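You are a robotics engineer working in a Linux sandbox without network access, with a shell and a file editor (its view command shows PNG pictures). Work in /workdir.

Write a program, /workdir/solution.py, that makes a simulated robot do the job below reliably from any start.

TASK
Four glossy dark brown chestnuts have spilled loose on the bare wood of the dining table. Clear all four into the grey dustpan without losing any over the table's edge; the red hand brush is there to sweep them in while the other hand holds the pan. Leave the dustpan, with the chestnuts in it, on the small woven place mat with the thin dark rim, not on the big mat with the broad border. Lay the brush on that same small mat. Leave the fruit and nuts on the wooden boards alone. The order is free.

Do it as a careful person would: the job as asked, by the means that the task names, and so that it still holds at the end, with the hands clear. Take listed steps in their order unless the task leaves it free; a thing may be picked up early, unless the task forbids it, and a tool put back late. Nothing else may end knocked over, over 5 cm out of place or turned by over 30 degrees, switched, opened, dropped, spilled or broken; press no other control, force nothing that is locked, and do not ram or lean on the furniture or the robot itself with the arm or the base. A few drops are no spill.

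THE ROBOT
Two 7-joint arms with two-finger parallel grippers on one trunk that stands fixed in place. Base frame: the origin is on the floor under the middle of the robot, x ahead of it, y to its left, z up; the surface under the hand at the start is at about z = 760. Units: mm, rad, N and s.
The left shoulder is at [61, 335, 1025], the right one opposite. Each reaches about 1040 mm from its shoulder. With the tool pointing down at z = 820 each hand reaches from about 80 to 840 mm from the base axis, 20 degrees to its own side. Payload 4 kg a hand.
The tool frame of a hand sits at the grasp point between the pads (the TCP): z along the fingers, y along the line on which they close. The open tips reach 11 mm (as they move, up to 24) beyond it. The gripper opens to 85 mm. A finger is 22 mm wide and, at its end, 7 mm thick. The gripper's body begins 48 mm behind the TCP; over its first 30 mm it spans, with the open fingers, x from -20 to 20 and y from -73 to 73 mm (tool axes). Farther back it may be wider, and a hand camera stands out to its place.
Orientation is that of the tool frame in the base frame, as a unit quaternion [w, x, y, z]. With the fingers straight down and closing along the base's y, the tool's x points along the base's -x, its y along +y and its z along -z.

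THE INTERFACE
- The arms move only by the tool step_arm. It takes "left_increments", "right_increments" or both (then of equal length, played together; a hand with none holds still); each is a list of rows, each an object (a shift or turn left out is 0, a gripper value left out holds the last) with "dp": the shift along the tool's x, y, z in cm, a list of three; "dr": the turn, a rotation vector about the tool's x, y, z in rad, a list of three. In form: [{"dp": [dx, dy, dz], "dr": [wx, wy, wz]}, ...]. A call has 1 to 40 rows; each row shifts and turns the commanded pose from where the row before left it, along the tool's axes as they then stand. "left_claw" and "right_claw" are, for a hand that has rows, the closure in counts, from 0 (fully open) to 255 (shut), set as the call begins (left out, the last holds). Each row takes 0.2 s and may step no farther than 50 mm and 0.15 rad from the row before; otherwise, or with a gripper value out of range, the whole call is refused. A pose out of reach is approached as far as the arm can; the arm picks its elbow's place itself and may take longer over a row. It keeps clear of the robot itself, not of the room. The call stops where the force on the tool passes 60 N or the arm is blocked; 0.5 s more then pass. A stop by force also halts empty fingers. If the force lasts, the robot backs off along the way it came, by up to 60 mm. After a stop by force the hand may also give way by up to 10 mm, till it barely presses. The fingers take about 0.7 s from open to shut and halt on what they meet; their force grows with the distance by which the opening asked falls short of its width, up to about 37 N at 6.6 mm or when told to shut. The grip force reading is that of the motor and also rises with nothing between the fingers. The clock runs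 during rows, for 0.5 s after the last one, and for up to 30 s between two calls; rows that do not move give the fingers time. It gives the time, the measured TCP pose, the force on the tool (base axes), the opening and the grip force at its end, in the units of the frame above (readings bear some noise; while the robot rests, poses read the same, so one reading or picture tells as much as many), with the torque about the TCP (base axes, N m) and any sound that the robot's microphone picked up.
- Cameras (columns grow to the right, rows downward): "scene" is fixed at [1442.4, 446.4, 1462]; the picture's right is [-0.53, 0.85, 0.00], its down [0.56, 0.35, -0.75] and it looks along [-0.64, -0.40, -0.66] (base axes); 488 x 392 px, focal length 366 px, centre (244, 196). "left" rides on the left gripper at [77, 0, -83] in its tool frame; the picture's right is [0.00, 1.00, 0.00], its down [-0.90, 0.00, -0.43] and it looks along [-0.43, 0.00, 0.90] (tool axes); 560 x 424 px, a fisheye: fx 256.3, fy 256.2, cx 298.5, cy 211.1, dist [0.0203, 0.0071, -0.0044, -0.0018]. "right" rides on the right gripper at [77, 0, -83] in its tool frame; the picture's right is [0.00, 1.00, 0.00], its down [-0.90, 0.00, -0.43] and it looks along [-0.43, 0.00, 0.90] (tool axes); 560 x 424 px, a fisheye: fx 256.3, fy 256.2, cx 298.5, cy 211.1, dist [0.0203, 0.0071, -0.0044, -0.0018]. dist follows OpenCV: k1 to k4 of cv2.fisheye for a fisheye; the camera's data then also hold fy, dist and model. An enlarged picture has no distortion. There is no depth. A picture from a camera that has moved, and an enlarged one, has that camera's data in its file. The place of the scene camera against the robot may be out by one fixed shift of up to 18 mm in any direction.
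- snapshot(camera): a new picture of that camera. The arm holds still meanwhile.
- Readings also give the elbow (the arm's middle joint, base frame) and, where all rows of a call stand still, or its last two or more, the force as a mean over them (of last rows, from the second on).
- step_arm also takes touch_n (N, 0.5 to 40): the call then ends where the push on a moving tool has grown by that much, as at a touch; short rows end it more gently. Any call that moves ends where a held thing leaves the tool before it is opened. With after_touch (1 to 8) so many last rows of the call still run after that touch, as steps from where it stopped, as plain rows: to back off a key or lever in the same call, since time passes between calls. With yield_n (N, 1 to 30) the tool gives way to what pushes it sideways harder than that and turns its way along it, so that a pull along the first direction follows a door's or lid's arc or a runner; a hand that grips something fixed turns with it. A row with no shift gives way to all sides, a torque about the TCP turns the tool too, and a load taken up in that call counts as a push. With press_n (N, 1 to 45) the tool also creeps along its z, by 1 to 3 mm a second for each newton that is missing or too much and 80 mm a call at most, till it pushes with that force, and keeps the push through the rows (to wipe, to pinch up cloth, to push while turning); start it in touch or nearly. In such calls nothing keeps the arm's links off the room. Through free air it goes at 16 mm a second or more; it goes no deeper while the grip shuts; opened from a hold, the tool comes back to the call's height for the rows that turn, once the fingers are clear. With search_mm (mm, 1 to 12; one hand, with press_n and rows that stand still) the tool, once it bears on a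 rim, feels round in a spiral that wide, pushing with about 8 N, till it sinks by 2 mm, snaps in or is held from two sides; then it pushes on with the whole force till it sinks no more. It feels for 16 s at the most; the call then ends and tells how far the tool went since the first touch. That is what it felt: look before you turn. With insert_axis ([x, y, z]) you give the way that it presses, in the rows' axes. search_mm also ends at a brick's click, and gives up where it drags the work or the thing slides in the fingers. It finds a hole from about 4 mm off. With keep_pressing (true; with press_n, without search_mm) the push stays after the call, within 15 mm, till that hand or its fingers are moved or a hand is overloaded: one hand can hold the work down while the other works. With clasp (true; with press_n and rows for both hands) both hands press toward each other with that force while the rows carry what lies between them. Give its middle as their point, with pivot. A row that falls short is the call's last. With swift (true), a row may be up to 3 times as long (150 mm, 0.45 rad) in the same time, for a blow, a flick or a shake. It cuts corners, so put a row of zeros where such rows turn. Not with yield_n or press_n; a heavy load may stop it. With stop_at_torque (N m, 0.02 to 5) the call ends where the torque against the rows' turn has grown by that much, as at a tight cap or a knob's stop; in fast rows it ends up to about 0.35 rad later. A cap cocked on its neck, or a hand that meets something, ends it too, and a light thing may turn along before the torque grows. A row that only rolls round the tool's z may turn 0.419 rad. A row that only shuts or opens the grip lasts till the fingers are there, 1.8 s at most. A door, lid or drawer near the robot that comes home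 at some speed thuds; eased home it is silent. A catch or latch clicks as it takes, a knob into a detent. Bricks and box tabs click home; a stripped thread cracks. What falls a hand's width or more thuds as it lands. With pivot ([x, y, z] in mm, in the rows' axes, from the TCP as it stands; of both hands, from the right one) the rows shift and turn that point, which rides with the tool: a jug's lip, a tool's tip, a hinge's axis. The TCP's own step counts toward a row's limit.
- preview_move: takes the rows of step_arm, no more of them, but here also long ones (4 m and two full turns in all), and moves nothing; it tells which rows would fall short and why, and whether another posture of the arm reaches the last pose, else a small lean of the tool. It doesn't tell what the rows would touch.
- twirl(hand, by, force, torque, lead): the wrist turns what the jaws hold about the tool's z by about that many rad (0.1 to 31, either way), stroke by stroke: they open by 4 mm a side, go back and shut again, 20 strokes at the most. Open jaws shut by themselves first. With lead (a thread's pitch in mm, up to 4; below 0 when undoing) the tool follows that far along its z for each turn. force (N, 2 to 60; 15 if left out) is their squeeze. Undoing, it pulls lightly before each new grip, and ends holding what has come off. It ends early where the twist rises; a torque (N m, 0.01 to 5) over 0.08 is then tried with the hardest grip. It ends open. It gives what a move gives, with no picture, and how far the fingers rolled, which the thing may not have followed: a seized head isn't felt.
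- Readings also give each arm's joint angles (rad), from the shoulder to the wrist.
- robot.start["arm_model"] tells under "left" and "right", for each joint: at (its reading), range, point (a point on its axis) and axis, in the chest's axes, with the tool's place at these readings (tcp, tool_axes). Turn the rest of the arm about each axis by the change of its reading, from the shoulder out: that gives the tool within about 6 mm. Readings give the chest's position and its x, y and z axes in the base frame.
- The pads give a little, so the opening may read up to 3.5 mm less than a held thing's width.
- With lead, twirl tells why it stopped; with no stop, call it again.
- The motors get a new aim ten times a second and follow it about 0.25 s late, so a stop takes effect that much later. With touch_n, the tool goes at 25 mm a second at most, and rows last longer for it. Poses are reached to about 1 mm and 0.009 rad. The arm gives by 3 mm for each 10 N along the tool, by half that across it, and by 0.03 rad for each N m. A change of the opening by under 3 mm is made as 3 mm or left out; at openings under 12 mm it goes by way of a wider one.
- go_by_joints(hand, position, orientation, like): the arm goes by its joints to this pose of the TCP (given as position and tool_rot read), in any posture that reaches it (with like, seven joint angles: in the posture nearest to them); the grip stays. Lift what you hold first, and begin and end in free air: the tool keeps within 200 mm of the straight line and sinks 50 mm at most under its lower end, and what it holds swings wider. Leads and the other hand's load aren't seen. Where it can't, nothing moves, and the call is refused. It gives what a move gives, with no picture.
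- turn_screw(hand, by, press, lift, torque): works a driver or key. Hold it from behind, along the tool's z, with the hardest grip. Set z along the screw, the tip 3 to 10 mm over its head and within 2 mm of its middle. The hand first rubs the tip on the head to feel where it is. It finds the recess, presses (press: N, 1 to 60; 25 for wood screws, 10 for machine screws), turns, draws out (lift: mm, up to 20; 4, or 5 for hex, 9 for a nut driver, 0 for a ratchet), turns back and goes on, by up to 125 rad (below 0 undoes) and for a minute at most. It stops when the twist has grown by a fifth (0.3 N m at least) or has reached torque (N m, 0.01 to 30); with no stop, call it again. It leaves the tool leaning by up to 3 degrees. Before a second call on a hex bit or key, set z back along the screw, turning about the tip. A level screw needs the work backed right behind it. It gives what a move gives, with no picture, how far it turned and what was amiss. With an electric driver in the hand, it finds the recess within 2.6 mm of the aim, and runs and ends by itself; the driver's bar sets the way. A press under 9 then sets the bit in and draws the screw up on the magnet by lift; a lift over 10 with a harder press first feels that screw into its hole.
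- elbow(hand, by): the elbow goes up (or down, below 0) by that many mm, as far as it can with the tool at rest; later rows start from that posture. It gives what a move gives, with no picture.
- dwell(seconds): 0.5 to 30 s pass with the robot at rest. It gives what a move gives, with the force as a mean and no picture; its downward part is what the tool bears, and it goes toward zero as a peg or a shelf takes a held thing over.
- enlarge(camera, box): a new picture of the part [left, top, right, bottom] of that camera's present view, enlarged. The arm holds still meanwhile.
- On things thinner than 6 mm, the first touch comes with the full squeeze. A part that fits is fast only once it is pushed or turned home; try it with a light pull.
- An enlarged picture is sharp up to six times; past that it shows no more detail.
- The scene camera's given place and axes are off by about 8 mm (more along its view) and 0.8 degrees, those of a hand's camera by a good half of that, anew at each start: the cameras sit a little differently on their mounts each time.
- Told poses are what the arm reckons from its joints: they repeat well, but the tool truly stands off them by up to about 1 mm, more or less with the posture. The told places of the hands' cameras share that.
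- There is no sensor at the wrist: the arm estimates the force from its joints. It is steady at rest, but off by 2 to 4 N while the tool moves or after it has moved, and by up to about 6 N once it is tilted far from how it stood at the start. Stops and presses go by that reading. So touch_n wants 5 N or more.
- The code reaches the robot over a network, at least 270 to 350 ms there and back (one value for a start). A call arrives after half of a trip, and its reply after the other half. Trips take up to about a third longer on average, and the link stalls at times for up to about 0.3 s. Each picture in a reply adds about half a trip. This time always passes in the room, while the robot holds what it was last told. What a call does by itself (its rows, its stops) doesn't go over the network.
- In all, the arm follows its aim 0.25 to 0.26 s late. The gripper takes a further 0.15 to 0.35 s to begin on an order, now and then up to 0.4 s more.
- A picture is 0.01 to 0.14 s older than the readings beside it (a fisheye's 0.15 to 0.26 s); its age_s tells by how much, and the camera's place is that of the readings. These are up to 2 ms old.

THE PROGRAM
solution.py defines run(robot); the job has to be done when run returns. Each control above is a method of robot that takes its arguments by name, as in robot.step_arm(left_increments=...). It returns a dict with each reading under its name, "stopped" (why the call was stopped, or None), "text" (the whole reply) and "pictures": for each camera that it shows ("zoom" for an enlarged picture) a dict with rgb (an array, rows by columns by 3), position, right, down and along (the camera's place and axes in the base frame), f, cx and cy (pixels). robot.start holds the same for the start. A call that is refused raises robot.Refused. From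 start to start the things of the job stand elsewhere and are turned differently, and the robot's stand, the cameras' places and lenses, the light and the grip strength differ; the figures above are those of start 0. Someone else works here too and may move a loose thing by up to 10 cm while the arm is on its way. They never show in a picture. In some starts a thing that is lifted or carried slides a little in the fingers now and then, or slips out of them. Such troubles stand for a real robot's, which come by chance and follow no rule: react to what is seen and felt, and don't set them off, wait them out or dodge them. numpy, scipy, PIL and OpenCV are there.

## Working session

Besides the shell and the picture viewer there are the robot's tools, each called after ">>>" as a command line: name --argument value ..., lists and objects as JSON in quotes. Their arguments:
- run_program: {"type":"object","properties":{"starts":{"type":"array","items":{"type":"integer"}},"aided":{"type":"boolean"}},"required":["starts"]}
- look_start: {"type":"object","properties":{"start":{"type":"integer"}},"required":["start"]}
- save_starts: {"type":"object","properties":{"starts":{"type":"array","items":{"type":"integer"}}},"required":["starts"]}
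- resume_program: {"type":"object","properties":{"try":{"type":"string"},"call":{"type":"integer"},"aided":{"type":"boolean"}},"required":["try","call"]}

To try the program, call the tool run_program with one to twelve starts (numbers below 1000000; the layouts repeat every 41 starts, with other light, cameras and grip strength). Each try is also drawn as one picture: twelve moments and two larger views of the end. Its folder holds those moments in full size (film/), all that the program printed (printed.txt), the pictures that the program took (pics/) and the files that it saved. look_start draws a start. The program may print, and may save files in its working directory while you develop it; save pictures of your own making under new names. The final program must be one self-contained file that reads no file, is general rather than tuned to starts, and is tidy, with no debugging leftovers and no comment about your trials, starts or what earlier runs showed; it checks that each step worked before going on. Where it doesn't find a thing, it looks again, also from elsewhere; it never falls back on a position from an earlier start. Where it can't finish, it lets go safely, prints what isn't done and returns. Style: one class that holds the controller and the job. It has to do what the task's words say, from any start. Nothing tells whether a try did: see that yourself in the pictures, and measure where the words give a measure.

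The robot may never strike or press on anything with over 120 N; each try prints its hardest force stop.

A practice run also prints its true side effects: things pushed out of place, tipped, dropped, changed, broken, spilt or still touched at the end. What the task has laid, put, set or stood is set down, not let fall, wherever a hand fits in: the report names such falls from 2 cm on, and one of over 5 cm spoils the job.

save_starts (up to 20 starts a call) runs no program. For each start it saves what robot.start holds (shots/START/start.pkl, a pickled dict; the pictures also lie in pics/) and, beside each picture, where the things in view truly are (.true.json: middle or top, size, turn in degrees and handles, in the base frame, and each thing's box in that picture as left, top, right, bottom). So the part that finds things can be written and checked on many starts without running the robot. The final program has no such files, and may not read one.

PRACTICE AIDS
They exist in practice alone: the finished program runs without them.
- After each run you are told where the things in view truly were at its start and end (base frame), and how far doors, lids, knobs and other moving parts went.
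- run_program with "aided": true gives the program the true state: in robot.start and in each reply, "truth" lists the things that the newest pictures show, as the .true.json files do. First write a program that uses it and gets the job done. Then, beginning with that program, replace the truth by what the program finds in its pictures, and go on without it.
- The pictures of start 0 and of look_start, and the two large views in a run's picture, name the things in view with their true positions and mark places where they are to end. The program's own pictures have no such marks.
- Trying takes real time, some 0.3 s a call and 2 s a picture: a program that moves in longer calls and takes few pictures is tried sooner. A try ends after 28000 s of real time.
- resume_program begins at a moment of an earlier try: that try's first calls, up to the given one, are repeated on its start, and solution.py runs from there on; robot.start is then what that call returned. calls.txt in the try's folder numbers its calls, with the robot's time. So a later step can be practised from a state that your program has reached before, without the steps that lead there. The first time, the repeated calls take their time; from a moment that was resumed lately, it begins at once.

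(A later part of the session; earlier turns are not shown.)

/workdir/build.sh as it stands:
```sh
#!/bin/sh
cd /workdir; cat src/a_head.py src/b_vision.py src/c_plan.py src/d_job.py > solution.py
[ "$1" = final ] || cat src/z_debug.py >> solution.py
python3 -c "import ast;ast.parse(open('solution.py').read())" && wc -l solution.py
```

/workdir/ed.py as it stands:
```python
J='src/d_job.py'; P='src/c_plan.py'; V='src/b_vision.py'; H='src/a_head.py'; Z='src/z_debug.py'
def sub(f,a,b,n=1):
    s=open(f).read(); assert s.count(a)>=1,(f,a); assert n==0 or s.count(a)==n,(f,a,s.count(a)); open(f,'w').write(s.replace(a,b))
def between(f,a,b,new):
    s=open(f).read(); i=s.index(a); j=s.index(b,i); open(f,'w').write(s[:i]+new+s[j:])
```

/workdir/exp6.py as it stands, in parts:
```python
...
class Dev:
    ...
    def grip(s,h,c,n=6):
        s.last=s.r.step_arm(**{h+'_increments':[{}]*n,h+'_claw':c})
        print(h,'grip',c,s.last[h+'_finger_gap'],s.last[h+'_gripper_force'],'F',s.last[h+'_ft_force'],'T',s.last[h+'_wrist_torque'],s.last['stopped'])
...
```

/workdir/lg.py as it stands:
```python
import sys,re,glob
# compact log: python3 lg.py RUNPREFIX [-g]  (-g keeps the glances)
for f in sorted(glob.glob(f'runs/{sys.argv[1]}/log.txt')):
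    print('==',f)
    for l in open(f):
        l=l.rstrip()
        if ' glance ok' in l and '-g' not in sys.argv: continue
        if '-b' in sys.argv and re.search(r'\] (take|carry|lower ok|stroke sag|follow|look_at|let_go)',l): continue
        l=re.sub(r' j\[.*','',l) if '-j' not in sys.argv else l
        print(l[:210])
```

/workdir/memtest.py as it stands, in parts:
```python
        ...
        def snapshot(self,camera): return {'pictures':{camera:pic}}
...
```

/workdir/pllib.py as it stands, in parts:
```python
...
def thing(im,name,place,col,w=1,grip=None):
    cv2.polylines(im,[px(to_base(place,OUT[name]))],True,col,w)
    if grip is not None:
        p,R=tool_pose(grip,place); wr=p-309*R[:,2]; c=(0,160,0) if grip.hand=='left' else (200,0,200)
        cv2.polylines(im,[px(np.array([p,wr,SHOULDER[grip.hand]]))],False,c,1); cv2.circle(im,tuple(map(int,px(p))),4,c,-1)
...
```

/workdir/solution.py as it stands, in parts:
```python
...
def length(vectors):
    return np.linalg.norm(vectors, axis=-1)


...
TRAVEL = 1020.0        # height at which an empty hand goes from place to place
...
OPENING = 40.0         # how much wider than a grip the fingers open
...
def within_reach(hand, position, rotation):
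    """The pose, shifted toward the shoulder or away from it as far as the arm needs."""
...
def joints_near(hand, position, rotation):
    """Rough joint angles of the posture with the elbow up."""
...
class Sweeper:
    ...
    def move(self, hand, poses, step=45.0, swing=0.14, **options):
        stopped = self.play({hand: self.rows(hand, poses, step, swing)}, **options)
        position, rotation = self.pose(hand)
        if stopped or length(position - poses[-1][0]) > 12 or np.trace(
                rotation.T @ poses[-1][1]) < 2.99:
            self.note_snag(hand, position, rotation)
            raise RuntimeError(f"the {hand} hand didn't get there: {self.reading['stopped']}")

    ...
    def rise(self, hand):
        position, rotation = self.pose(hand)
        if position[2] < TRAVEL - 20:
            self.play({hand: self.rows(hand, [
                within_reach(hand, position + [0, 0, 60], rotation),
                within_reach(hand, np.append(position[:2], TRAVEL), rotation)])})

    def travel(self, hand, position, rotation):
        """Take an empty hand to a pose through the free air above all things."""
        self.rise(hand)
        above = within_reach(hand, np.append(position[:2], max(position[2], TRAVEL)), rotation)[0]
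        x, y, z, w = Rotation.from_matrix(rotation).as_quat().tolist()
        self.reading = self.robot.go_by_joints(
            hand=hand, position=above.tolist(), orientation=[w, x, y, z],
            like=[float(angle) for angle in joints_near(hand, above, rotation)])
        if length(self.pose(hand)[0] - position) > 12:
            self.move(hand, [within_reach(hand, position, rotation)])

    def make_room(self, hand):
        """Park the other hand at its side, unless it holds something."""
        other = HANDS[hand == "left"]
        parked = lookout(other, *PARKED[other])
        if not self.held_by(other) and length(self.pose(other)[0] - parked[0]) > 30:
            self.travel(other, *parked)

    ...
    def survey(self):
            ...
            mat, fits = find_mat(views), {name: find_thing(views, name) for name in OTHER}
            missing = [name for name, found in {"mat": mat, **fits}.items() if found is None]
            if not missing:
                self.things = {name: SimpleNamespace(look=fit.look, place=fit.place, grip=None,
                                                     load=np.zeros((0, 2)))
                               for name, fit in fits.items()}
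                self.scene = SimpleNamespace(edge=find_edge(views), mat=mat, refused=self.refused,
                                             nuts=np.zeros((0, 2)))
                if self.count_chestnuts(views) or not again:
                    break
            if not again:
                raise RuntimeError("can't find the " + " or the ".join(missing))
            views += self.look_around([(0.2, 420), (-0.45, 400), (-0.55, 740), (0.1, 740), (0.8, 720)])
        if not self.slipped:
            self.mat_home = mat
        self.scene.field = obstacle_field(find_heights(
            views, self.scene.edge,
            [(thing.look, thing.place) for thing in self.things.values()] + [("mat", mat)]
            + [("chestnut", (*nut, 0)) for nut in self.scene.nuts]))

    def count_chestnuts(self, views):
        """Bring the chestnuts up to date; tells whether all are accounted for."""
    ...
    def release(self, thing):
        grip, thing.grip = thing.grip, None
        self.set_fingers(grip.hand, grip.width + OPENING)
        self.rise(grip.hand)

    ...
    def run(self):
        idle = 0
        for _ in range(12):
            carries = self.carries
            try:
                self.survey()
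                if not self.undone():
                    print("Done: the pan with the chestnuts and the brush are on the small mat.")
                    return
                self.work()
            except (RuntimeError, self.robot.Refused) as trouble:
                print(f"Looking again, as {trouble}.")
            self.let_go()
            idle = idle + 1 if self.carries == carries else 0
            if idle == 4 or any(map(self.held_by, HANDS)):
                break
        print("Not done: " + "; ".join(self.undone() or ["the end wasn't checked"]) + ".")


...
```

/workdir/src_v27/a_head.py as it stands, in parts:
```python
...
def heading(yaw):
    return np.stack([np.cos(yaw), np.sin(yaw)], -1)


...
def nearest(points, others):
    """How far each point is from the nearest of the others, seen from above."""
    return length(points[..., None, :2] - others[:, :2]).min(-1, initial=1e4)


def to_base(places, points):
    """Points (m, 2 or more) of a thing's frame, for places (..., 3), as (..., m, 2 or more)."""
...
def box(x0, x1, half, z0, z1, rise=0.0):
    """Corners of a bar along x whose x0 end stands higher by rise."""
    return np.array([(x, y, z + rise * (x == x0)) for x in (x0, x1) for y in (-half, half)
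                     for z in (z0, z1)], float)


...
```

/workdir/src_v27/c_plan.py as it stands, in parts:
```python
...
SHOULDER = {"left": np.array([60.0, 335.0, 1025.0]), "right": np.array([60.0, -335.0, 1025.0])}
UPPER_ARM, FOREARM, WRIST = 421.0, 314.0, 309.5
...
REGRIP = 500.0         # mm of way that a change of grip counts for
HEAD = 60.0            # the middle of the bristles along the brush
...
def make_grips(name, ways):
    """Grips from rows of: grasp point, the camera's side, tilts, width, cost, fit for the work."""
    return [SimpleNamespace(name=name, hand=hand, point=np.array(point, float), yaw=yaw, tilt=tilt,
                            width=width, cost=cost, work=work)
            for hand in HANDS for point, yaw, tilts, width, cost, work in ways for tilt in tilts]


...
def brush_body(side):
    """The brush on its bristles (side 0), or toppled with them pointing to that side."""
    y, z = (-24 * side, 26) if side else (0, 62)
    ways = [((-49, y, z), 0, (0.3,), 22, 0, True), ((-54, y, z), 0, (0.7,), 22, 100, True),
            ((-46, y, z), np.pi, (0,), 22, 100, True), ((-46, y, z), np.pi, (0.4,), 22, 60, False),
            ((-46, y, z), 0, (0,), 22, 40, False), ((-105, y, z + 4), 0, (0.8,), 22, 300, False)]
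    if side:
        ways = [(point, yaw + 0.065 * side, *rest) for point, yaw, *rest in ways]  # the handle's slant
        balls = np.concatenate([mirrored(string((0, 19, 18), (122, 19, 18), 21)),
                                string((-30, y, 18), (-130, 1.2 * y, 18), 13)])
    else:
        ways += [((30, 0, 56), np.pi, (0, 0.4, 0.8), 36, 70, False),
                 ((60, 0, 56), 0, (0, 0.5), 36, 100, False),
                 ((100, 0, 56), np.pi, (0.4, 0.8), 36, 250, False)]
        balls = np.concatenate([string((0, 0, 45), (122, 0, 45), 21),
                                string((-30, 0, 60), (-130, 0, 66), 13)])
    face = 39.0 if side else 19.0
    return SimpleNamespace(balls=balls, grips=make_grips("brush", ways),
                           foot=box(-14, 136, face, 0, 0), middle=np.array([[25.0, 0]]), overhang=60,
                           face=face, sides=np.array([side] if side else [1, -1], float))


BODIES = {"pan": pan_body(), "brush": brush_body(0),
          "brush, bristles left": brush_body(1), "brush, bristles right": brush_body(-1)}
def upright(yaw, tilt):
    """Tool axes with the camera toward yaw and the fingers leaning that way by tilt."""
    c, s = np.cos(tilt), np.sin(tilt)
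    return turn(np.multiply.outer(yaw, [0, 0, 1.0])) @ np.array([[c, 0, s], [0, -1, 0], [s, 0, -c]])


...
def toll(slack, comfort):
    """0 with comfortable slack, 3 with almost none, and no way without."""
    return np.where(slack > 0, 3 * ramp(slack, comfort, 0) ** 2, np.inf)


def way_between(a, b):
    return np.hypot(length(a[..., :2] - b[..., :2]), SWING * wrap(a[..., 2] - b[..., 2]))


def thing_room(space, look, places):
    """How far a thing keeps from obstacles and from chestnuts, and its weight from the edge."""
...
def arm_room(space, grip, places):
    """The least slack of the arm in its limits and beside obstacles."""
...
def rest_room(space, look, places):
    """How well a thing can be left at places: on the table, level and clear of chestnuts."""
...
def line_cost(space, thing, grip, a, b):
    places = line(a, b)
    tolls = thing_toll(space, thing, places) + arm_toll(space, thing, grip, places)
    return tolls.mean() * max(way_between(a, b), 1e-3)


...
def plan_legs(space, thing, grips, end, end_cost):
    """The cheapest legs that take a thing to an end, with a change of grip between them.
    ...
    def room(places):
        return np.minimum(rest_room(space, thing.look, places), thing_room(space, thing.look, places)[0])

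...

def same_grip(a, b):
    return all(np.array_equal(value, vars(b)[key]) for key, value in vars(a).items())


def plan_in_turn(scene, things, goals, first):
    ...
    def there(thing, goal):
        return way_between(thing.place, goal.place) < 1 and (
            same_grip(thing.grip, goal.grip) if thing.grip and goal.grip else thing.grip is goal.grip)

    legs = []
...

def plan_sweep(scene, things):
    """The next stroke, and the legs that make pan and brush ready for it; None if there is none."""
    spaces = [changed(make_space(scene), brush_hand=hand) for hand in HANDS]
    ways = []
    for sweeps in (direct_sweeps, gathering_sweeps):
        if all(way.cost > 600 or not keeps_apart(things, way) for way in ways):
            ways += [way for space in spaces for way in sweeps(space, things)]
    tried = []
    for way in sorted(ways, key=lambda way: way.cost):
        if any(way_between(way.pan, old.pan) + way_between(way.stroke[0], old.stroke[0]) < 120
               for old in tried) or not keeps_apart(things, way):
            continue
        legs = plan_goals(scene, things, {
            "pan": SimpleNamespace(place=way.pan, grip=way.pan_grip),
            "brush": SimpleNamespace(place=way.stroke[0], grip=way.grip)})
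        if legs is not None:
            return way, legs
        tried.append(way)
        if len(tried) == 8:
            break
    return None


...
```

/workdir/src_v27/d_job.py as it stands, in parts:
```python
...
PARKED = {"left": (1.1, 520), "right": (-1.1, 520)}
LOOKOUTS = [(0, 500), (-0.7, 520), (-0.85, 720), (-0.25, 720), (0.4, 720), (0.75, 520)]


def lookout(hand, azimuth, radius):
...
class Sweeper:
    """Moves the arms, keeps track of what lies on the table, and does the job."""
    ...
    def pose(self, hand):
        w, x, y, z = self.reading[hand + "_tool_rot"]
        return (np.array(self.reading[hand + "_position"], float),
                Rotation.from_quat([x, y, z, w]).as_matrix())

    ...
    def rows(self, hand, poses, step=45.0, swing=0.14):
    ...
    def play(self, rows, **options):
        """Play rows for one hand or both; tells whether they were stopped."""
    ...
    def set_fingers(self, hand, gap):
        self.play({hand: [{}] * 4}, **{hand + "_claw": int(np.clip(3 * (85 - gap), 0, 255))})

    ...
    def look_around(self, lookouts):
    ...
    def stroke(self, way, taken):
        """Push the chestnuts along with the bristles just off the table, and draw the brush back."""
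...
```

```bash
cd /workdir; python3 lg.py '027_start4140' | cut -c1-190
```

```text
== runs/027_start4140/log.txt
[38 c19] survey pan(1050,-55,-176) brush(603,-11,-5) nuts (642,-210) (528,-282) (758,-318) (662,-532) load  mat(809,286,-0) edge(485,3,0)
[38 c19] follow bb.p.Pb
[55 c20] take brush:r(-49, 0)+0.3(603,-11,-5)
[82 c31] carry brush (550,-50,-60)(550,-75,-75)(550,-150,-75)(575,-225,-45)(700,-350,-45)(698,-370,0)
[90 c35] lower ok sag 6.4
[95 c37] take pan:r(45, 121)-1.0(1050,-55,-176)
[119 c48] carry pan (800,-50,-135)(675,25,-105)
[125 c50] lower ok sag 1.8
[134 c53] take pan:l(-85, 0)+0.75(674,23,-105)
[157 c64] carry pan (758,14,-90)
[166 c68] lower WRONG sag 30.4
[166 c68] EXC in follow RuntimeError('the pan has slid in the fingers or stands on something') | pan(758,14,-90) brush(697,-371,-0) nuts (645,-212) (758,-318) (530,-288) (662,-532) (758,-31)
[166 c68] let_go
[172 c71] carry pan (750,200,-90)
[182 c75] lower ok sag 31.5
[218 c96] look_at [200. 640.]
[227 c99] survey pan(750,200,-90) brush(696,-369,0) nuts (528,-278) (758,-318) (642,-210) (660,-530) load  mat(811,284,0) edge(485,3,0)
[227 c99] follow Pb
[227 c99] take pan:l(-85, 0)+0.75(750,200,-90)
[257 c110] carry pan (750,200,-90)
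[262 c112] lower ok sag -1.2
[262 c112] take brush:r(-49, 0)+0.3(696,-369,0)
[283 c123] carry brush (690,-370,0)
[289 c125] lower ok sag 0.8
[289 c127] stroke IN 1 cost 511 (690,-370,0)->(690,103,0)
[319 c135] carry brush (688,-26,0)
[319 c135] stroke sag 0.8
[319 c137] follow b
[327 c140] carry brush (595,-253,-30)
[337 c144] lower WRONG sag 10.1
[337 c144] EXC in follow RuntimeError('the brush has slid in the fingers or stands on something') | pan(750,201,-90) brush(594,-253,-30) nuts (648,-222) (662,-532) (528,-278) (616,-266) load
[337 c144] let_go
[342 c147] carry brush (550,-375,-30)
[346 c149] lower ok sag 7.8
[414 c188] survey pan(751,200,-90) brush, bristles right(571,-328,-22) nuts (642,-210) (662,-532) load (60,7) mat(811,284,0) edge(485,3,0)
[414 c188] follow Pb
[428 c189] take pan:l(-85, 0)+0.75(751,200,-90)
[454 c200] carry pan (672,17,-105)
[463 c204] lower WRONG sag 28.4
[463 c204] EXC in follow RuntimeError('the pan has slid in the fingers or stands on something') | pan(673,16,-104) brush, bristles right(571,-328,-22) nuts (642,-210) (662,-532) (662,-27) lo
[463 c204] let_go
[471 c207] carry pan (675,200,-105)
[477 c209] lower ok sag 29.0
[541 c246] survey pan(677,209,-105) brush, bristles right(569,-327,-22) nuts (642,-210) (660,-535) load (62,7) mat(811,284,0) edge(485,3,0)
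[541 c246] follow Pb
[556 c247] take pan:l(-85, 0)+0.75(677,209,-105)
[583 c258] carry pan (672,17,-105)
[589 c260] lower ok sag -1.0
[589 c260] take brush:r(-46, 24)-0(569,-327,-22)
[612 c268] EXC in take RuntimeError('the fingers missed the brush') | pan(673,16,-105) brush, bristles right(562,-336,-23) nuts (642,-210) (660,-535) load (79,0)
[612 c268] let_go
[681 c306] survey pan(671,10,-106) brush, bristles right(565,-329,-21) nuts (642,-210) (660,-535) load (61,5) mat(811,284,0) edge(485,3,0)
[681 c306] follow Pb
[696 c307] take pan:l(-85, 0)+0.75(671,10,-106)
[705 c311] glance CHANGED  (642,-210) (540,-268) (660,-535) load (68,6)
[705 c311] follow B.bP
[705 c311] take brush:l(-105, 24)+0.8(565,-329,-21)
[725 c316] EXC in glance RuntimeError("a chestnut isn't where it was") | pan(678,17,-106) brush, bristles right(572,-333,-23) nuts (638,-212) (660,-535) load (72,2)
[725 c316] let_go
[786 c352] survey pan(672,10,-105) brush, bristles right(567,-330,-21) nuts (642,-210) (662,-532) load (61,4) mat(811,284,0) edge(485,3,0)
[786 c352] follow Pb
[800 c353] take pan:l(-85, 0)+0.75(672,10,-105)
[810 c357] glance CHANGED  (642,-210) (490,192) (662,-532) load (68,7)
[810 c357] follow Pb
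[810 c357] take pan:l(-85, 0)+0.75(679,17,-106)
[827 c366] take brush:r(-46, 24)-0(567,-330,-21)
[850 c374] EXC in take RuntimeError('the fingers missed the brush') | pan(679,19,-105) brush, bristles right(564,-339,-22) nuts (642,-210) (490,200) (662,-532) load (84,-0)
[850 c374] let_go
[921 c412] survey pan(676,7,-105) brush, bristles right(567,-331,-21) nuts (642,-210) (662,-532) load (59,7) mat(811,284,0) edge(485,3,0)
[921 c412] follow Pb.b
[938 c413] take pan:l(-85, 0)+0.75(676,7,-105)
[955 c421] glance CHANGED  (642,-210) (502,148) (662,-532) load (65,10)
[955 c421] follow b.b
[955 c421] take brush:r(-49, 24)+0.3(567,-331,-21)
[975 c429] EXC in take RuntimeError('the fingers missed the brush') | pan(686,12,-105) brush, bristles right(567,-338,-22) nuts (642,-220) (662,-532) (502,148) load (78,8)
[975 c429] let_go
[1039 c467] survey pan(684,3,-106) brush, bristles right(566,-330,-20) nuts (642,-210) (662,-532) load (59,5) mat(811,284,0) edge(485,3,0)
[1039 c467] follow Pb.b
[1054 c468] take pan:l(-85, 0)+0.75(684,3,-106)
[1072 c476] glance CHANGED  (642,-210) (505,135) (662,-532) load (62,9)
[1072 c476] follow b.b
[1072 c476] take brush:r(-54, 24)+0.7(566,-330,-20)
[1098 c487] carry brush, bristles right (575,-350,-75)
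[1102 c489] lower ok sag -0.5
[1107 c491] take brush:r(-46, 24)-0(574,-351,-75)
[1123 c495] glance CHANGED  (635,-215) (520,-290) (662,-532) (505,135) load (72,11)
[1123 c495] follow Pb
[1136 c500] carry pan (635,12,-90)
[1142 c502] lower ok sag 0.8
[1142 c502] take brush:r(-46, 24)-0(573,-346,-77)
[1167 c513] carry brush, bristles right (575,-400,-90)(700,-300,-180)(695,-288,-180)
[1171 c515] lower ok sag 1.1
[1171 c517] stroke IN 1 cost 565 (695,-288,-180)->(695,-106,-180)
[1187 c523] carry brush, bristles right (694,-234,-180)
[1187 c523] stroke sag 1.1
[1187 c525] follow b
[1197 c528] carry brush, bristles right (700,-300,150)(625,-350,105)(465,-367,105)
[1197 c530] stroke gather 1 cost 540 (465,-367,105)->(588,-334,105)
[1211 c536] carry brush, bristles right (559,-342,105)
[1211 c536] stroke sag 1.1
[1211 c538] follow b
[1218 c541] carry brush, bristles right (625,-350,165)(695,-336,-180)
[1222 c543] lower ok sag 1.0
[1222 c545] stroke IN 1 cost 179 (695,-336,-180)->(695,-105,-180)
[1241 c552] carry brush, bristles right (699,-232,180)
[1241 c552] stroke sag 1.0
[1241 c554] EXC in glance RuntimeError('the pan has shifted in the fingers') | pan(635,12,-90) brush, bristles right(697,-231,-180) nuts (505,135) load (34,8) (61,11) (69,-14)
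[1241 c554] let_go
[1245 c556] lower ok sag 0.8
[1283 c579] survey pan(635,6,-90) brush, bristles right(696,-226,180) nuts (662,-532) load (24,8) (64,-14) (49,13) mat(811,284,0) edge(485,3,0)
[1283 c579] follow Pb
[1296 c580] take pan:l(-85, 0)+0.75(635,6,-90)
[1317 c591] carry pan (635,6,-90)
[1324 c593] lower ok sag 1.2
[1324 c593] take brush:r(-46, 24)-0(696,-226,180)
[1350 c604] carry brush, bristles right (625,-325,150)(600,-350,120)(575,-450,105)(575,-550,150)(625,-600,150)(652,-611,150)
[1356 c606] lower ok sag 0.2
[1356 c608] stroke gather 1 cost 1593 (652,-611,150)->(690,-544,150)
[1367 c614] carry brush, bristles right (677,-569,150)
[1367 c614] stroke sag 0.2
   plan_sweep #17 NONE 0s
[1367 c616] follow b.b.P.pB
[1389 c619] carry brush, bristles right (600,-525,135)(650,-375,75)(800,-275,45)
[1393 c621] lower ok sag 0.3
[1398 c623] take brush:r(-54, 24)+0.7(800,-274,45)
[1428 c634] carry brush, bristles right (925,-225,0)(925,-150,-15)(925,-100,-15)
[1432 c636] lower ok sag 0.3
[1452 c642] carry pan (550,-300,0)
[1456 c644] lower ok sag 1.6
[1477 c647] take pan:r(-85, 0)+0.35(550,-300,0)
[1502 c658] carry pan (525,-425,45)(525,-600,45)(509,-623,45)
[1514 c662] lower ok sag 1.8
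[1514 c662] take brush:l(-54, 24)+0.7(926,-99,-15)
[1541 c673] carry brush, bristles right (678,-369,-45)
[1550 c677] lower WRONG sag 12.2
[1550 c677] EXC in follow RuntimeError('the brush has slid in the fingers or stands on something') | pan(511,-623,45) brush, bristles right(678,-370,-45) nuts (690,-480) (696,-388) load (15,
[1550 c677] let_go
[1554 c680] carry brush, bristles right (725,-300,-45)
[1561 c682] lower ok sag 11.6
[1570 c687] carry pan (525,-625,45)(550,-650,45)
[1576 c689] lower ok sag 1.6
[1609 c710] survey pan(546,-658,45) brush, bristles right(739,-308,-45) nuts (692,-480) load (26,6) (63,-17) (52,12) mat(811,284,0) edge(485,1,0)
   plan_sweep #19 NONE 0s
[1609 c710] follow pB
[1618 c711] take pan:r(-85, 0)+0.35(546,-658,45)
[1641 c722] carry pan (525,-625,45)(511,-619,45)
[1647 c724] lower ok sag 0.7
[1647 c724] take brush:l(-54, 24)+0.7(739,-308,-45)
[1670 c735] carry brush, bristles right (680,-365,-45)
[1674 c737] lower ok sag -0.7
[1674 c739] stroke IN 1 cost 786 (680,-365,-45)->(551,-494,-45)
[1690 c745] carry brush, bristles right (644,-404,-45)
[1690 c745] stroke sag -0.7
[1690 c747] follow B.p.
[1709 c751] carry brush, bristles right (921,374,-15)
[1712 c753] lower ok sag -0.3
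[1740 c760] carry pan (701,244,45)
[1746 c762] lower ok sag 1.3
[1751 c764] let_go
[1780 c783] survey pan(699,248,45) brush, bristles right(916,382,-15) nuts  load (20,0) (76,-21) (41,-25) (48,0) mat(811,284,0) edge(485,3,0)
[1780 c783] END real 5899s pictures 262 mem 531 go_by_joints 1327 snapshot 627 step_arm 3637 preview_move 140
```

View /workdir/runs/027_start4140/film.png

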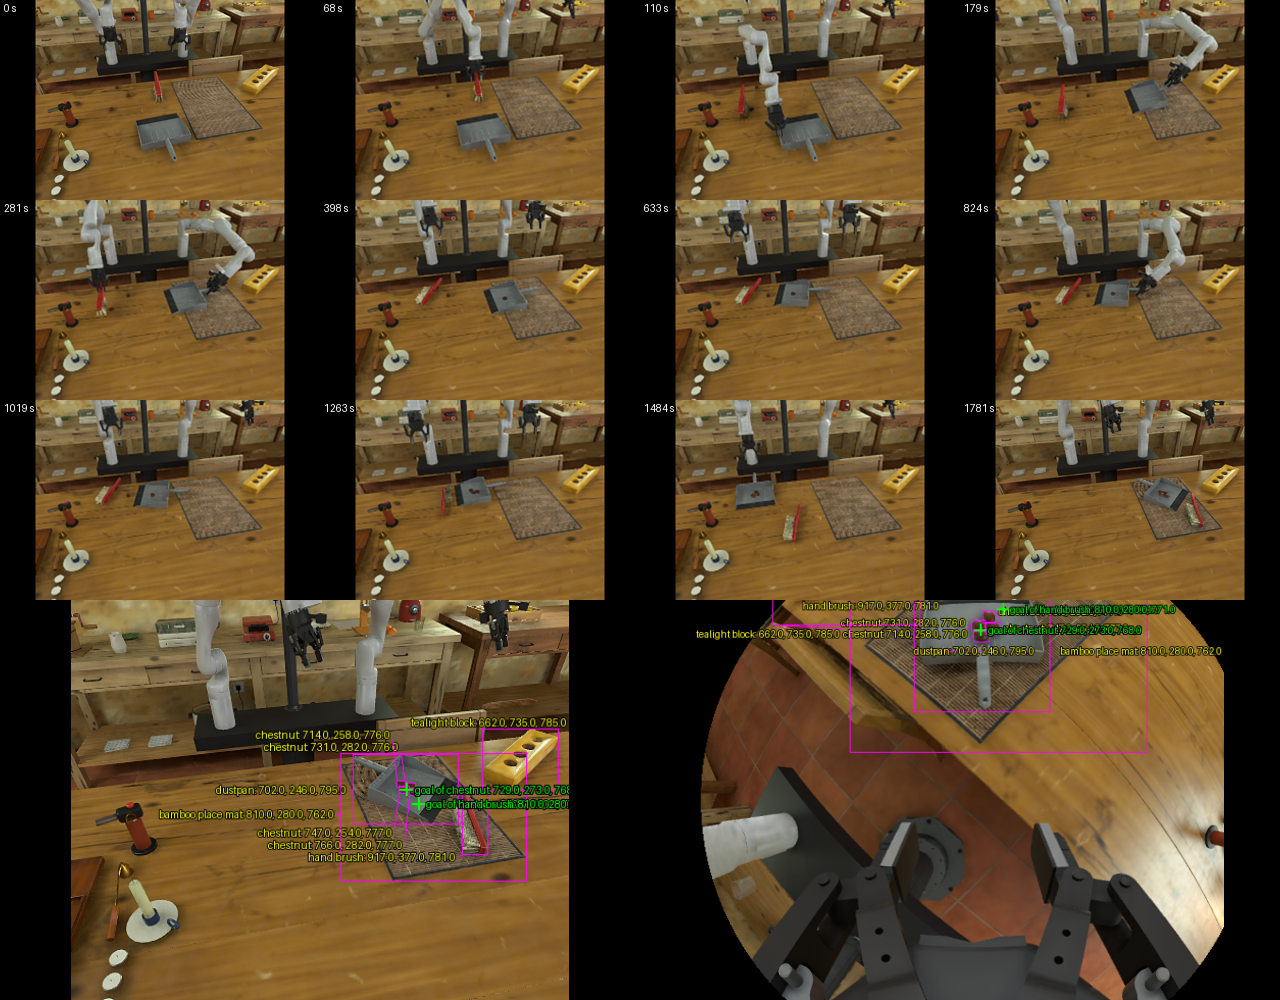

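```bash
cd /workdir; grep -E "^(13[3-9]|14[0-9]|15[0-5]) " runs/027_start4140/moves.txt | cut -c1-140; for s in 4105 4123 4138; do python3 lg.py "027_start$s" | grep -B4 -A3 EXC | cut -c1-200; done
cat > tmp/probe.py <<'EOF'


def run(robot):
    s = Sweeper(robot)
    def show(tag):
        o = robot.snapshot(camera="right")
        print(tag, s.reading["time_s"], s.reading["right_position"], s.reading["right_ft_force"], s.reading["right_wrist_torque"], s.reading["right_finger_gap"], [(np.round(t["centre"]).tolist(), t["yaw"], t.get("tilt")) for t in o["truth"] if "centre" in t and t["name"] == "hand brush"])
    def up(d, **k):
        p, R = s.pose("right"); s.play({"right": s.rows("right", [(p + [0, 0, d], R)], 2 if k else 8)}, **k)
    show("held"); robot.enlarge(camera="scene", box=[100, 130, 240, 242])
    s.set_fingers("right", 62); show("62")
    up(60); show("end")
EOF
cat src/a_head.py src/b_vision.py src/c_plan.py src/d_job.py tmp/probe.py > solution.py
```

```text
134 316.2 r8.2 right 4  [640.2, 104.6, 854.8] F [0.6, 1.9, -1.9] [-0.32, 0.38, 0.03] 22.1 
135 319.0 r15.8 right 10  [638.9, -25.5, 834.0] F [0.6, 2.3, -0.6] [-0.22, 0.4, -0.03] 22.1 
139 322.4 r5.6 right 2  [639.9, -25.4, 833.6] F [1.6, 1.0, 0.8] [-0.08, 0.58, -0.01] 22.1 
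140 326.8 r23.5 right 17  [551.8, -228.8, 855.1] F [-0.2, 1.0, -1.1] [-0.1, 0.21, 0.09] 22.1 
141 328.3 r7.4 right 3  [552.3, -229.0, 851.6] F [-0.8, 1.8, 0.1] [-0.28, 0.08, 0.24] 22.1 
142 332.1 r19.7 right 21 6 [551.6, -228.6, 830.1] F [-0.7, 1.7, 0.9] [-0.28, -0.11, 0.04] 22.1 stopped in row 15 (right hand): the force on 
143 333.9 r11.0 right 5  [552.0, -228.6, 848.8] F [0.7, 1.5, -0.7] [-0.06, 0.21, 0.26] 22.1 
144 337.0 r19.0 right 19 6 [552.1, -228.7, 832.1] F [-1.1, 1.2, -0.6] [-0.14, 0.15, 0.13] 22.1 stopped in row 11 (right hand): the force on 
146 339.6 r14.6 right 6  [551.8, -229.1, 863.5] F [-1.1, 1.7, -2.8] [-0.17, -0.02, 0.24] 22.1 
147 342.4 r18.8 right 10  [507.2, -350.2, 843.9] F [1.2, 1.7, -0.9] [-0.28, 0.52, 0.2] 22.1 
148 343.8 r8.7 right 3  [507.2, -351.0, 839.8] F [0.9, 0.6, -1.4] [-0.14, 0.33, 0.27] 22.1 
149 346.4 r18.6 right 15 6 [507.9, -350.5, 829.8] F [-1.9, 1.7, 2.4] [-0.32, -0.22, 0.14] 22.1 stopped in row 9 (right hand): the force on t
150 348.8 r14.3 right 5  [507.8, -350.5, 829.9] F [0.7, 0.8, 0.4] [-0.19, -0.12, 0.07] 62.6 
151 351.6 r13.3 right 6  [507.9, -350.6, 1018.8] F [-0.5, -1.0, 3.6] [0.1, -0.01, 0.28] 62.6 
152 354.1 r12.9 left 5  [750.4, 285.7, 805.6] F [-1.0, -0.4, -0.7] [0.02, -0.05, -0.05] 62.6 
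153 356.5 r10.7 left 7  [721.0, 278.9, 1020.8] F [0.2, -2.6, 1.0] [0.55, -0.1, -0.13] 62.6 
[294 c120] carry pan (864,216,0)
[298 c122] lower ok sag 0.8
[319 c128] carry brush (625,100,90)(604,226,90)
[330 c132] lower WRONG sag 8.5
[330 c132] EXC in follow RuntimeError('the brush has slid in the fingers or stands on something') | pan(863,216,0) brush(604,226,90) nuts (604,251) load (65,44) (50,-33) (68,-4) (45,9)
[330 c132] let_go
[334 c135] carry brush (650,225,75)
[340 c137] lower ok sag 8.1
[86 c33] lower ok sag 0.5
[91 c35] take pan:r(-42, 66)>0.4(910,-337,91)
[119 c46] carry pan (875,-25,75)(775,100,75)(725,125,60)
[125 c48] lower ok sag 1.6
[129 c50] EXC in follow Refused('it found no way there; nothing moved') | pan(726,126,60) brush(576,-150,-75) nuts (712,-102) (612,-95) (678,-240) (638,-328) load
[129 c50] let_go
[158 c69] survey pan(730,120,61) brush(574,-151,-76) nuts (612,-95) (712,-102) (678,-240) (638,-330) load  mat(858,229,0) edge(532,1,0)
[158 c69] follow Pb
[339 c145] carry brush (470,-230,90)
[339 c147] stroke gather 2 cost 1040 (470,-230,90)->(596,-230,90)
[353 c153] carry brush (567,-230,90)
[353 c153] stroke sag 0.8
[353 c155] EXC in work RuntimeError("the brush didn't move what looks like a chestnut") | pan(650,99,-90) brush(567,-230,90) nuts (622,-175) (625,-130) load (44,-34) (69,-29)
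[353 c155] let_go
[359 c157] lower ok sag 0.9
[399 c180] survey pan(651,105,-90) brush(570,-227,90) nuts (622,-168) (625,-122) load (48,-36) (73,-29) mat(811,234,0) edge(485,3,0)
```

>>> resume_program --try "027_start4140" --call 149 --aided true

```text
start 4140: the program ran to its end; ended at 354 s after 6 calls; force stops 0; side effects: dustpan is still touched; picture: runs/028_start4140/film.png
truly, at the start (base frame, mm): chestnut middle [642.0, -216.0, 769.0], turned 126.0 degrees; dustpan top [1007.0, -61.0, 765.0], turned -176.0 degrees; chestnut middle [527.0, -290.0, 770.0], turned 143.0 degrees; chestnut middle [760.0, -324.0, 769.0], turned 121.0 degrees; chestnut middle [659.0, -536.0, 769.0], turned 98.0 degrees; dustpan middle [1045.0, -58.0, 792.0], turned -176.0 degrees; bamboo place mat middle [810.0, 280.0, 762.0], turned 90.0 degrees; hand brush middle [603.0, -15.0, 799.0], turned -5.0 degrees
truly, at the end (base frame, mm): chestnut middle [642.0, -216.0, 769.0], turned 126.0 degrees; dustpan top [750.0, 155.0, 769.0], turned -90.0 degrees; chestnut middle [527.0, -290.0, 770.0], turned 143.0 degrees; chestnut middle [759.0, 137.0, 778.0], turned 121.0 degrees; chestnut middle [659.0, -536.0, 769.0], turned 98.0 degrees; dustpan middle [750.0, 193.0, 795.0], turned -90.0 degrees; bamboo place mat middle [810.0, 280.0, 762.0], turned 90.0 degrees; hand brush middle [550.0, -378.0, 799.0], turned -31.0 degrees; torch spark button middle [827.0, -532.0, 908.0], slid to -0.0 (shut 0.0, open 4.0); cook's torch middle [838.0, -562.0, 832.0], turned 20.0 degrees; torch gas valve middle [855.0, -531.0, 887.0], turned to 0.0 degrees (shut 0.0, open 90.0); dining chair middle [651.0, 490.0, 430.0], turned 90.0 degrees
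truly, parts that move: torch spark button slides from 0 (shut) to 4 (open) mm: -0 at the start, -0 to -0 on the way, -0 at the end; torch gas valve turns from 0 (shut) to 90 (open) degrees: 0 at the start, 0 to 0 on the way, 0 at the end
held 346.4 [508.0, -350.6, 829.8] [-1.9, 1.7, 2.4] [-0.32, -0.22, 0.14] 22.1 [([545.0, -372.0, 804.0], -30.0, 2)]
62 349.8 [507.5, -350.5, 830.0] [0.6, 1.3, 1.8] [-0.27, 0.16, 0.28] 62.6 [([550.0, -378.0, 799.0], -31.0, 0)]
end 352.9 [507.9, -350.0, 889.9] [-0.7, 1.2, 1.2] [-0.4, -0.2, 0.09] 62.6 [([550.0, -378.0, 799.0], -31.0, 0)]
```

```bash
cd /workdir; cat > tmp/x.py <<'EOF'
from ed import *
sub(J,'''        grip, thing.grip = thing.grip, None
        self.set_fingers(grip.hand, grip.width + OPENING)
''','''        """Let a thing settle between the loosened fingers before they open."""
        grip, thing.grip = thing.grip, None
        for play in (6, OPENING):
            self.set_fingers(grip.hand, grip.width + play)
'''.replace('play','slack'))
between(J,'    def travel(self','    def make_room(','''    def go_by_joints(self, hand, position, rotation):
        x, y, z, w = Rotation.from_matrix(rotation).as_quat().tolist()
        self.reading = self.robot.go_by_joints(
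            hand=hand, position=position.tolist(), orientation=[w, x, y, z],
            like=[float(angle) for angle in joints_near(hand, position, rotation)])

    def travel(self, hand, position, rotation):
        """Take an empty hand to a pose through the free air above all things."""
        self.rise(hand)
        above = within_reach(hand, np.append(position[:2], max(position[2], TRAVEL)), rotation)
        try:
            self.go_by_joints(hand, *above)
        except self.robot.Refused:
            self.play({hand: self.rows(hand, [above])})
            self.go_by_joints(hand, *above)
        if length(self.pose(hand)[0] - position) > 12:
            self.move(hand, [within_reach(hand, position, rotation)])

''')
sub(J,'''        if not self.slipped:
            self.mat_home = mat
''','')
sub(J,'''                if self.count_chestnuts(views) or not again:''','''                self.mat_home = self.mat_home if self.slipped else mat
                if self.count_chestnuts(views) or not again:''')
sub(J,'for _ in range(12):','for _ in range(20):')
sub(J,'idle == 4','idle == 5')
EOF
python3 - < tmp/x.py; ./build.sh final; awk 'length>100{print FILENAME":"FNR": "length": "$0}' src/[a-d]*.py; python3 -m pyflakes solution.py 2>&1 | head; python3 - <<'EOF'
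import ast,re
s=open('/workdir/solution.py').read(); t=ast.parse(s)
names=[n.name for n in ast.walk(t) if isinstance(n,(ast.FunctionDef,ast.ClassDef))]+[x.id for n in t.body if isinstance(n,ast.Assign) for tg in n.targets for x in ast.walk(tg) if isinstance(x,ast.Name)]
print([n for n in names if len(re.findall(r'\b'+n+r'\b',s))<2])
EOF
```

```text
1687 solution.py
src/c_plan.py:53: 103:         ways = [(point, yaw + 0.065 * side, *rest) for point, yaw, *rest in ways]  # the handle's slant
src/c_plan.py:64: 101:                            foot=box(-14, 136, face, 0, 0), middle=np.array([[25.0, 0]]), overhang=60,
src/c_plan.py:97: 101:     elbow = SHOULDER[hand] + out * along + np.sqrt(UPPER_ARM ** 2 - out ** 2) * np.cross(along, side)
src/c_plan.py:300: 101:         if line_cost(space, thing, held, thing.place, end) < 2 * way_between(thing.place, end) + 100:
src/c_plan.py:423: 105:         return np.minimum(rest_room(space, thing.look, places), thing_room(space, thing.look, places)[0])
src/c_plan.py:427: 102:     return plan_legs(space, thing, [], thing.place, lambda _, places, __: 60 * toll(room(places), 20))
src/c_plan.py:453: 102:             same_grip(thing.grip, goal.grip) if thing.grip and goal.grip else thing.grip is goal.grip)
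src/c_plan.py:467: 105:     return sum(150 + REGRIP * leg.leave + way_between(leg.path[1:], leg.path[:-1]).sum() for leg in legs)
src/c_plan.py:492: 101:         + (grip.cost if not thing.grip else 0 if same_grip(grip, thing.grip) else grip.cost + REGRIP)
src/c_plan.py:547: 102:     return [SimpleNamespace(cost=cost[k] - 300 * max(taken[k].sum() - 1, 0), pan=pans[k], inside=True,
src/c_plan.py:593: 102:     apart = (length(moving[..., None, :3] - still[:, :3]) - moving[..., None, 3] - still[:, 3]).min(0)
src/c_plan.py:596: 101:     pushed = nearest(still[:pan], to_base(ahead, [(x, 0) for x in (10, HEAD, 110)])) - still[:pan, 3]
src/c_plan.py:597: 102:     return apart[brush:, pan:].min() > 30 and (way.inside or min(apart.min(), pushed.min() - 15) > 15)
src/c_plan.py:666: 106:         cost[way_between(pans, pans[row])[:, None] + way_between(brushes, brushes[column]) < 120] = np.inf
src/c_plan.py:679: 103:     costs = np.array([toll(np.minimum(arm_room(beside, grip, starts), arm_room(space, grip, ends)), 25)
src/d_job.py:15: 101:     return np.array([*(SHOULDER[hand][:2] + radius * heading(azimuth)), 1120]), upright(azimuth, 0.4)
src/d_job.py:115: 104:         text = self.robot.preview_move(**{hand + "_increments": self.rows(hand, poses, 1e4, 9)})["text"]
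src/d_job.py:212: 103:             views += self.look_around([(0.2, 420), (-0.45, 400), (-0.55, 740), (0.1, 740), (0.8, 720)])
src/d_job.py:337: 103:             raise RuntimeError(f"the {thing.grip.name} has slid in the fingers or stands on something")
src/d_job.py:365: 101:         """Push the chestnuts along with the bristles just off the table, and draw the brush back."""
python3.13: No module named pyflakes
['__init__']
```

```bash
cd /workdir; cat > tmp/x.py <<'EOF'
from ed import *
sub(P,'''        ways = [(point, yaw + 0.065 * side, *rest) for point, yaw, *rest in ways]  # the handle's slant
''','''        slant = 0.065 * side
        ways = [(point, yaw + slant, *rest) for point, yaw, *rest in ways]
''')
sub(P,'''    return SimpleNamespace(balls=balls, grips=make_grips("brush", ways),
                           foot=box(-14, 136, face, 0, 0), middle=np.array([[25.0, 0]]), overhang=60,
                           face=face, sides=np.array([side] if side else [1, -1], float))''','''    return SimpleNamespace(balls=balls, grips=make_grips("brush", ways), face=face, overhang=60,
                           foot=box(-14, 136, face, 0, 0), middle=np.array([[25.0, 0]]),
                           sides=np.array([side] if side else [1, -1], float))''')
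sub(P,'''    elbow = SHOULDER[hand] + out * along + np.sqrt(UPPER_ARM ** 2 - out ** 2) * np.cross(along, side)
''','''    up = np.sqrt(UPPER_ARM ** 2 - out ** 2)
    elbow = SHOULDER[hand] + out * along + up * np.cross(along, side)
''')
sub(P,'''        if line_cost(space, thing, held, thing.place, end) < 2 * way_between(thing.place, end) + 100:
''','''        straight = line_cost(space, thing, held, thing.place, end)
        if straight < 2 * way_between(thing.place, end) + 100:
''')
sub(P,'''        return np.minimum(rest_room(space, thing.look, places), thing_room(space, thing.look, places)[0])

    if room(thing.place) > 0:
        return []
    return plan_legs(space, thing, [], thing.place, lambda _, places, __: 60 * toll(room(places), 20))
''','''        return np.minimum(rest_room(space, thing.look, places),
                          thing_room(space, thing.look, places)[0])

    if room(thing.place) > 0:
        return []
    return plan_legs(space, thing, [], thing.place,
                     lambda _grip, places, _is_end: 60 * toll(room(places), 20))
''')
sub(P,'''        return way_between(thing.place, goal.place) < 1 and (
            same_grip(thing.grip, goal.grip) if thing.grip and goal.grip else thing.grip is goal.grip)
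''','''        return way_between(thing.place, goal.place) < 1 and same_grip(thing.grip, goal.grip)
''')
sub(P,'''def same_grip(a, b):
    return all(''','''def same_grip(a, b):
    if a is None or b is None:
        return a is b
    return all(''')
sub(P,'''    return sum(150 + REGRIP * leg.leave + way_between(leg.path[1:], leg.path[:-1]).sum() for leg in legs)
''','''    return sum(150 + REGRIP * leg.leave + way_between(leg.path[1:], leg.path[:-1]).sum()
               for leg in legs)
''')
sub(P,'''        + (grip.cost if not thing.grip else 0 if same_grip(grip, thing.grip) else grip.cost + REGRIP)
''','''        + (0 if same_grip(grip, thing.grip) else grip.cost + REGRIP * bool(thing.grip))
''')
sub(P,'''    return [SimpleNamespace(cost=cost[k] - 300 * max(taken[k].sum() - 1, 0), pan=pans[k], inside=True,
                            pan_grip=pan_grips[k], stroke=strokes[k], grip=grips[k], taken=taken[k],
                            direction=-heading(pans[k, 2]))''','''    return [SimpleNamespace(cost=cost[k] - 300 * max(taken[k].sum() - 1, 0), inside=True,
                            pan=pans[k], pan_grip=pan_grips[k], stroke=strokes[k], grip=grips[k],
                            taken=taken[k], direction=-heading(pans[k, 2]))''')
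between(P,'    apart = (length(moving[..., None, :3]','def plan_sweep','''    apart = length(moving[..., None, :3] - still[:, :3]) - moving[..., None, 3] - still[:, 3]
    brush, pan = (len(BODIES[things[name].look].balls) for name in ("brush", "pan"))
    ahead = to_base(way.stroke[-1] + 40 * np.append(way.direction, 0), [(10, 0), (HEAD, 0), (110, 0)])
    pushed = (nearest(still[:pan], ahead) - still[:pan, 3]).min()
    return apart[:, brush:, pan:].min() > 30 and (way.inside or min(apart.min(), pushed - 15) > 15)


'''.replace('''    ahead = to_base(way.stroke[-1] + 40 * np.append(way.direction, 0), [(10, 0), (HEAD, 0), (110, 0)])
    pushed = (nearest(still[:pan], ahead) - still[:pan, 3]).min()
''','''    ahead = to_base(way.stroke[-1], [(10, 0), (HEAD, 0), (110, 0)]) + 40 * way.direction
    pushed = (nearest(still[:pan], ahead) - still[:pan, 3]).min()
'''))
sub(P,'''        cost[way_between(pans, pans[row])[:, None] + way_between(brushes, brushes[column]) < 120] = np.inf
''','''        unlike = way_between(pans, pans[row])[:, None] + way_between(brushes, brushes[column])
        cost[unlike < 120] = np.inf
''')
sub(P,'''    costs = np.array([toll(np.minimum(arm_room(beside, grip, starts), arm_room(space, grip, ends)), 25)
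                      + 10 * np.abs(turns - spin) for grip in grips])
''','''    rooms = [np.minimum(arm_room(beside, grip, starts), arm_room(space, grip, ends))
             for grip in grips]
    costs = toll(np.array(rooms), 25) + 10 * np.abs(turns - spin)
''')
sub(J,'''    return np.array([*(SHOULDER[hand][:2] + radius * heading(azimuth)), 1120]), upright(azimuth, 0.4)
''','''    return np.append(SHOULDER[hand][:2] + radius * heading(azimuth), 1120), upright(azimuth, 0.4)
''')
sub(J,'''        text = self.robot.preview_move(**{hand + "_increments": self.rows(hand, poses, 1e4, 9)})["text"]
        miss = re.search(r"fall short\\D*(\\d+)", text)
''','''        preview = self.robot.preview_move(**{hand + "_increments": self.rows(hand, poses, 1e4, 9)})
        miss = re.search(r"fall short\\D*(\\d+)", preview["text"])
''')
sub(J,'self.look_around([(0.2, 420), (-0.45, 400), (-0.55, 740), (0.1, 740), (0.8, 720)])','self.look_around(MORE_LOOKOUTS)')
sub(J,'''(0.4, 720), (0.75, 520)]
''','''(0.4, 720), (0.75, 520)]
MORE_LOOKOUTS = [(0.2, 420), (-0.45, 400), (-0.55, 740), (0.1, 740), (0.8, 720)]
''')
sub(J,'f"the {thing.grip.name} has slid in the fingers or stands on something"','f"the {thing.grip.name} has slid in the fingers or is on something"')
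sub(J,'"""Push the chestnuts along with the bristles just off the table, and draw the brush back."""','"""Push the chestnuts along with the bristles just off the table, then draw back."""')
EOF
python3 - < tmp/x.py; ./build.sh final; awk 'length>100{print FILENAME":"FNR": "length": "$0}' src/[a-d]*.py; OMP_NUM_THREADS=1 python3 simjob.py 4 19 22 38 | cut -c1-170; ./build.sh;  rm -rf src_v29; cp -r src src_v29
```

```text
1697 solution.py
 4 B.p.Pb[g1 1067] b[S1 207] b[g1 763] Pb[S1 640] bP[S1 531] Pb[g1 915] b[S1 170] | P.b. m52 28 21s
19 b.Bp.p[g2 1710] Bp[S2 157] B.p.Pb[S1 1770] Pb[g1 1671] Pb[g1 1065] b[S1 151] | Pb.P. m33 36 21s
22 bP.P[S1 733] bP[S1 485] Pb[g1 1256] Pb[g1 987] b[S1 229] b.b[g1 1717] bP[S1 532] | P.b.B. m43 38 19s
38 b.bP.P.P[S1 649] Pb[g2 1025] b[S2 -124] b[g1 596] b[S1 175] | P.b. m36 44 19s
1775 solution.py
```

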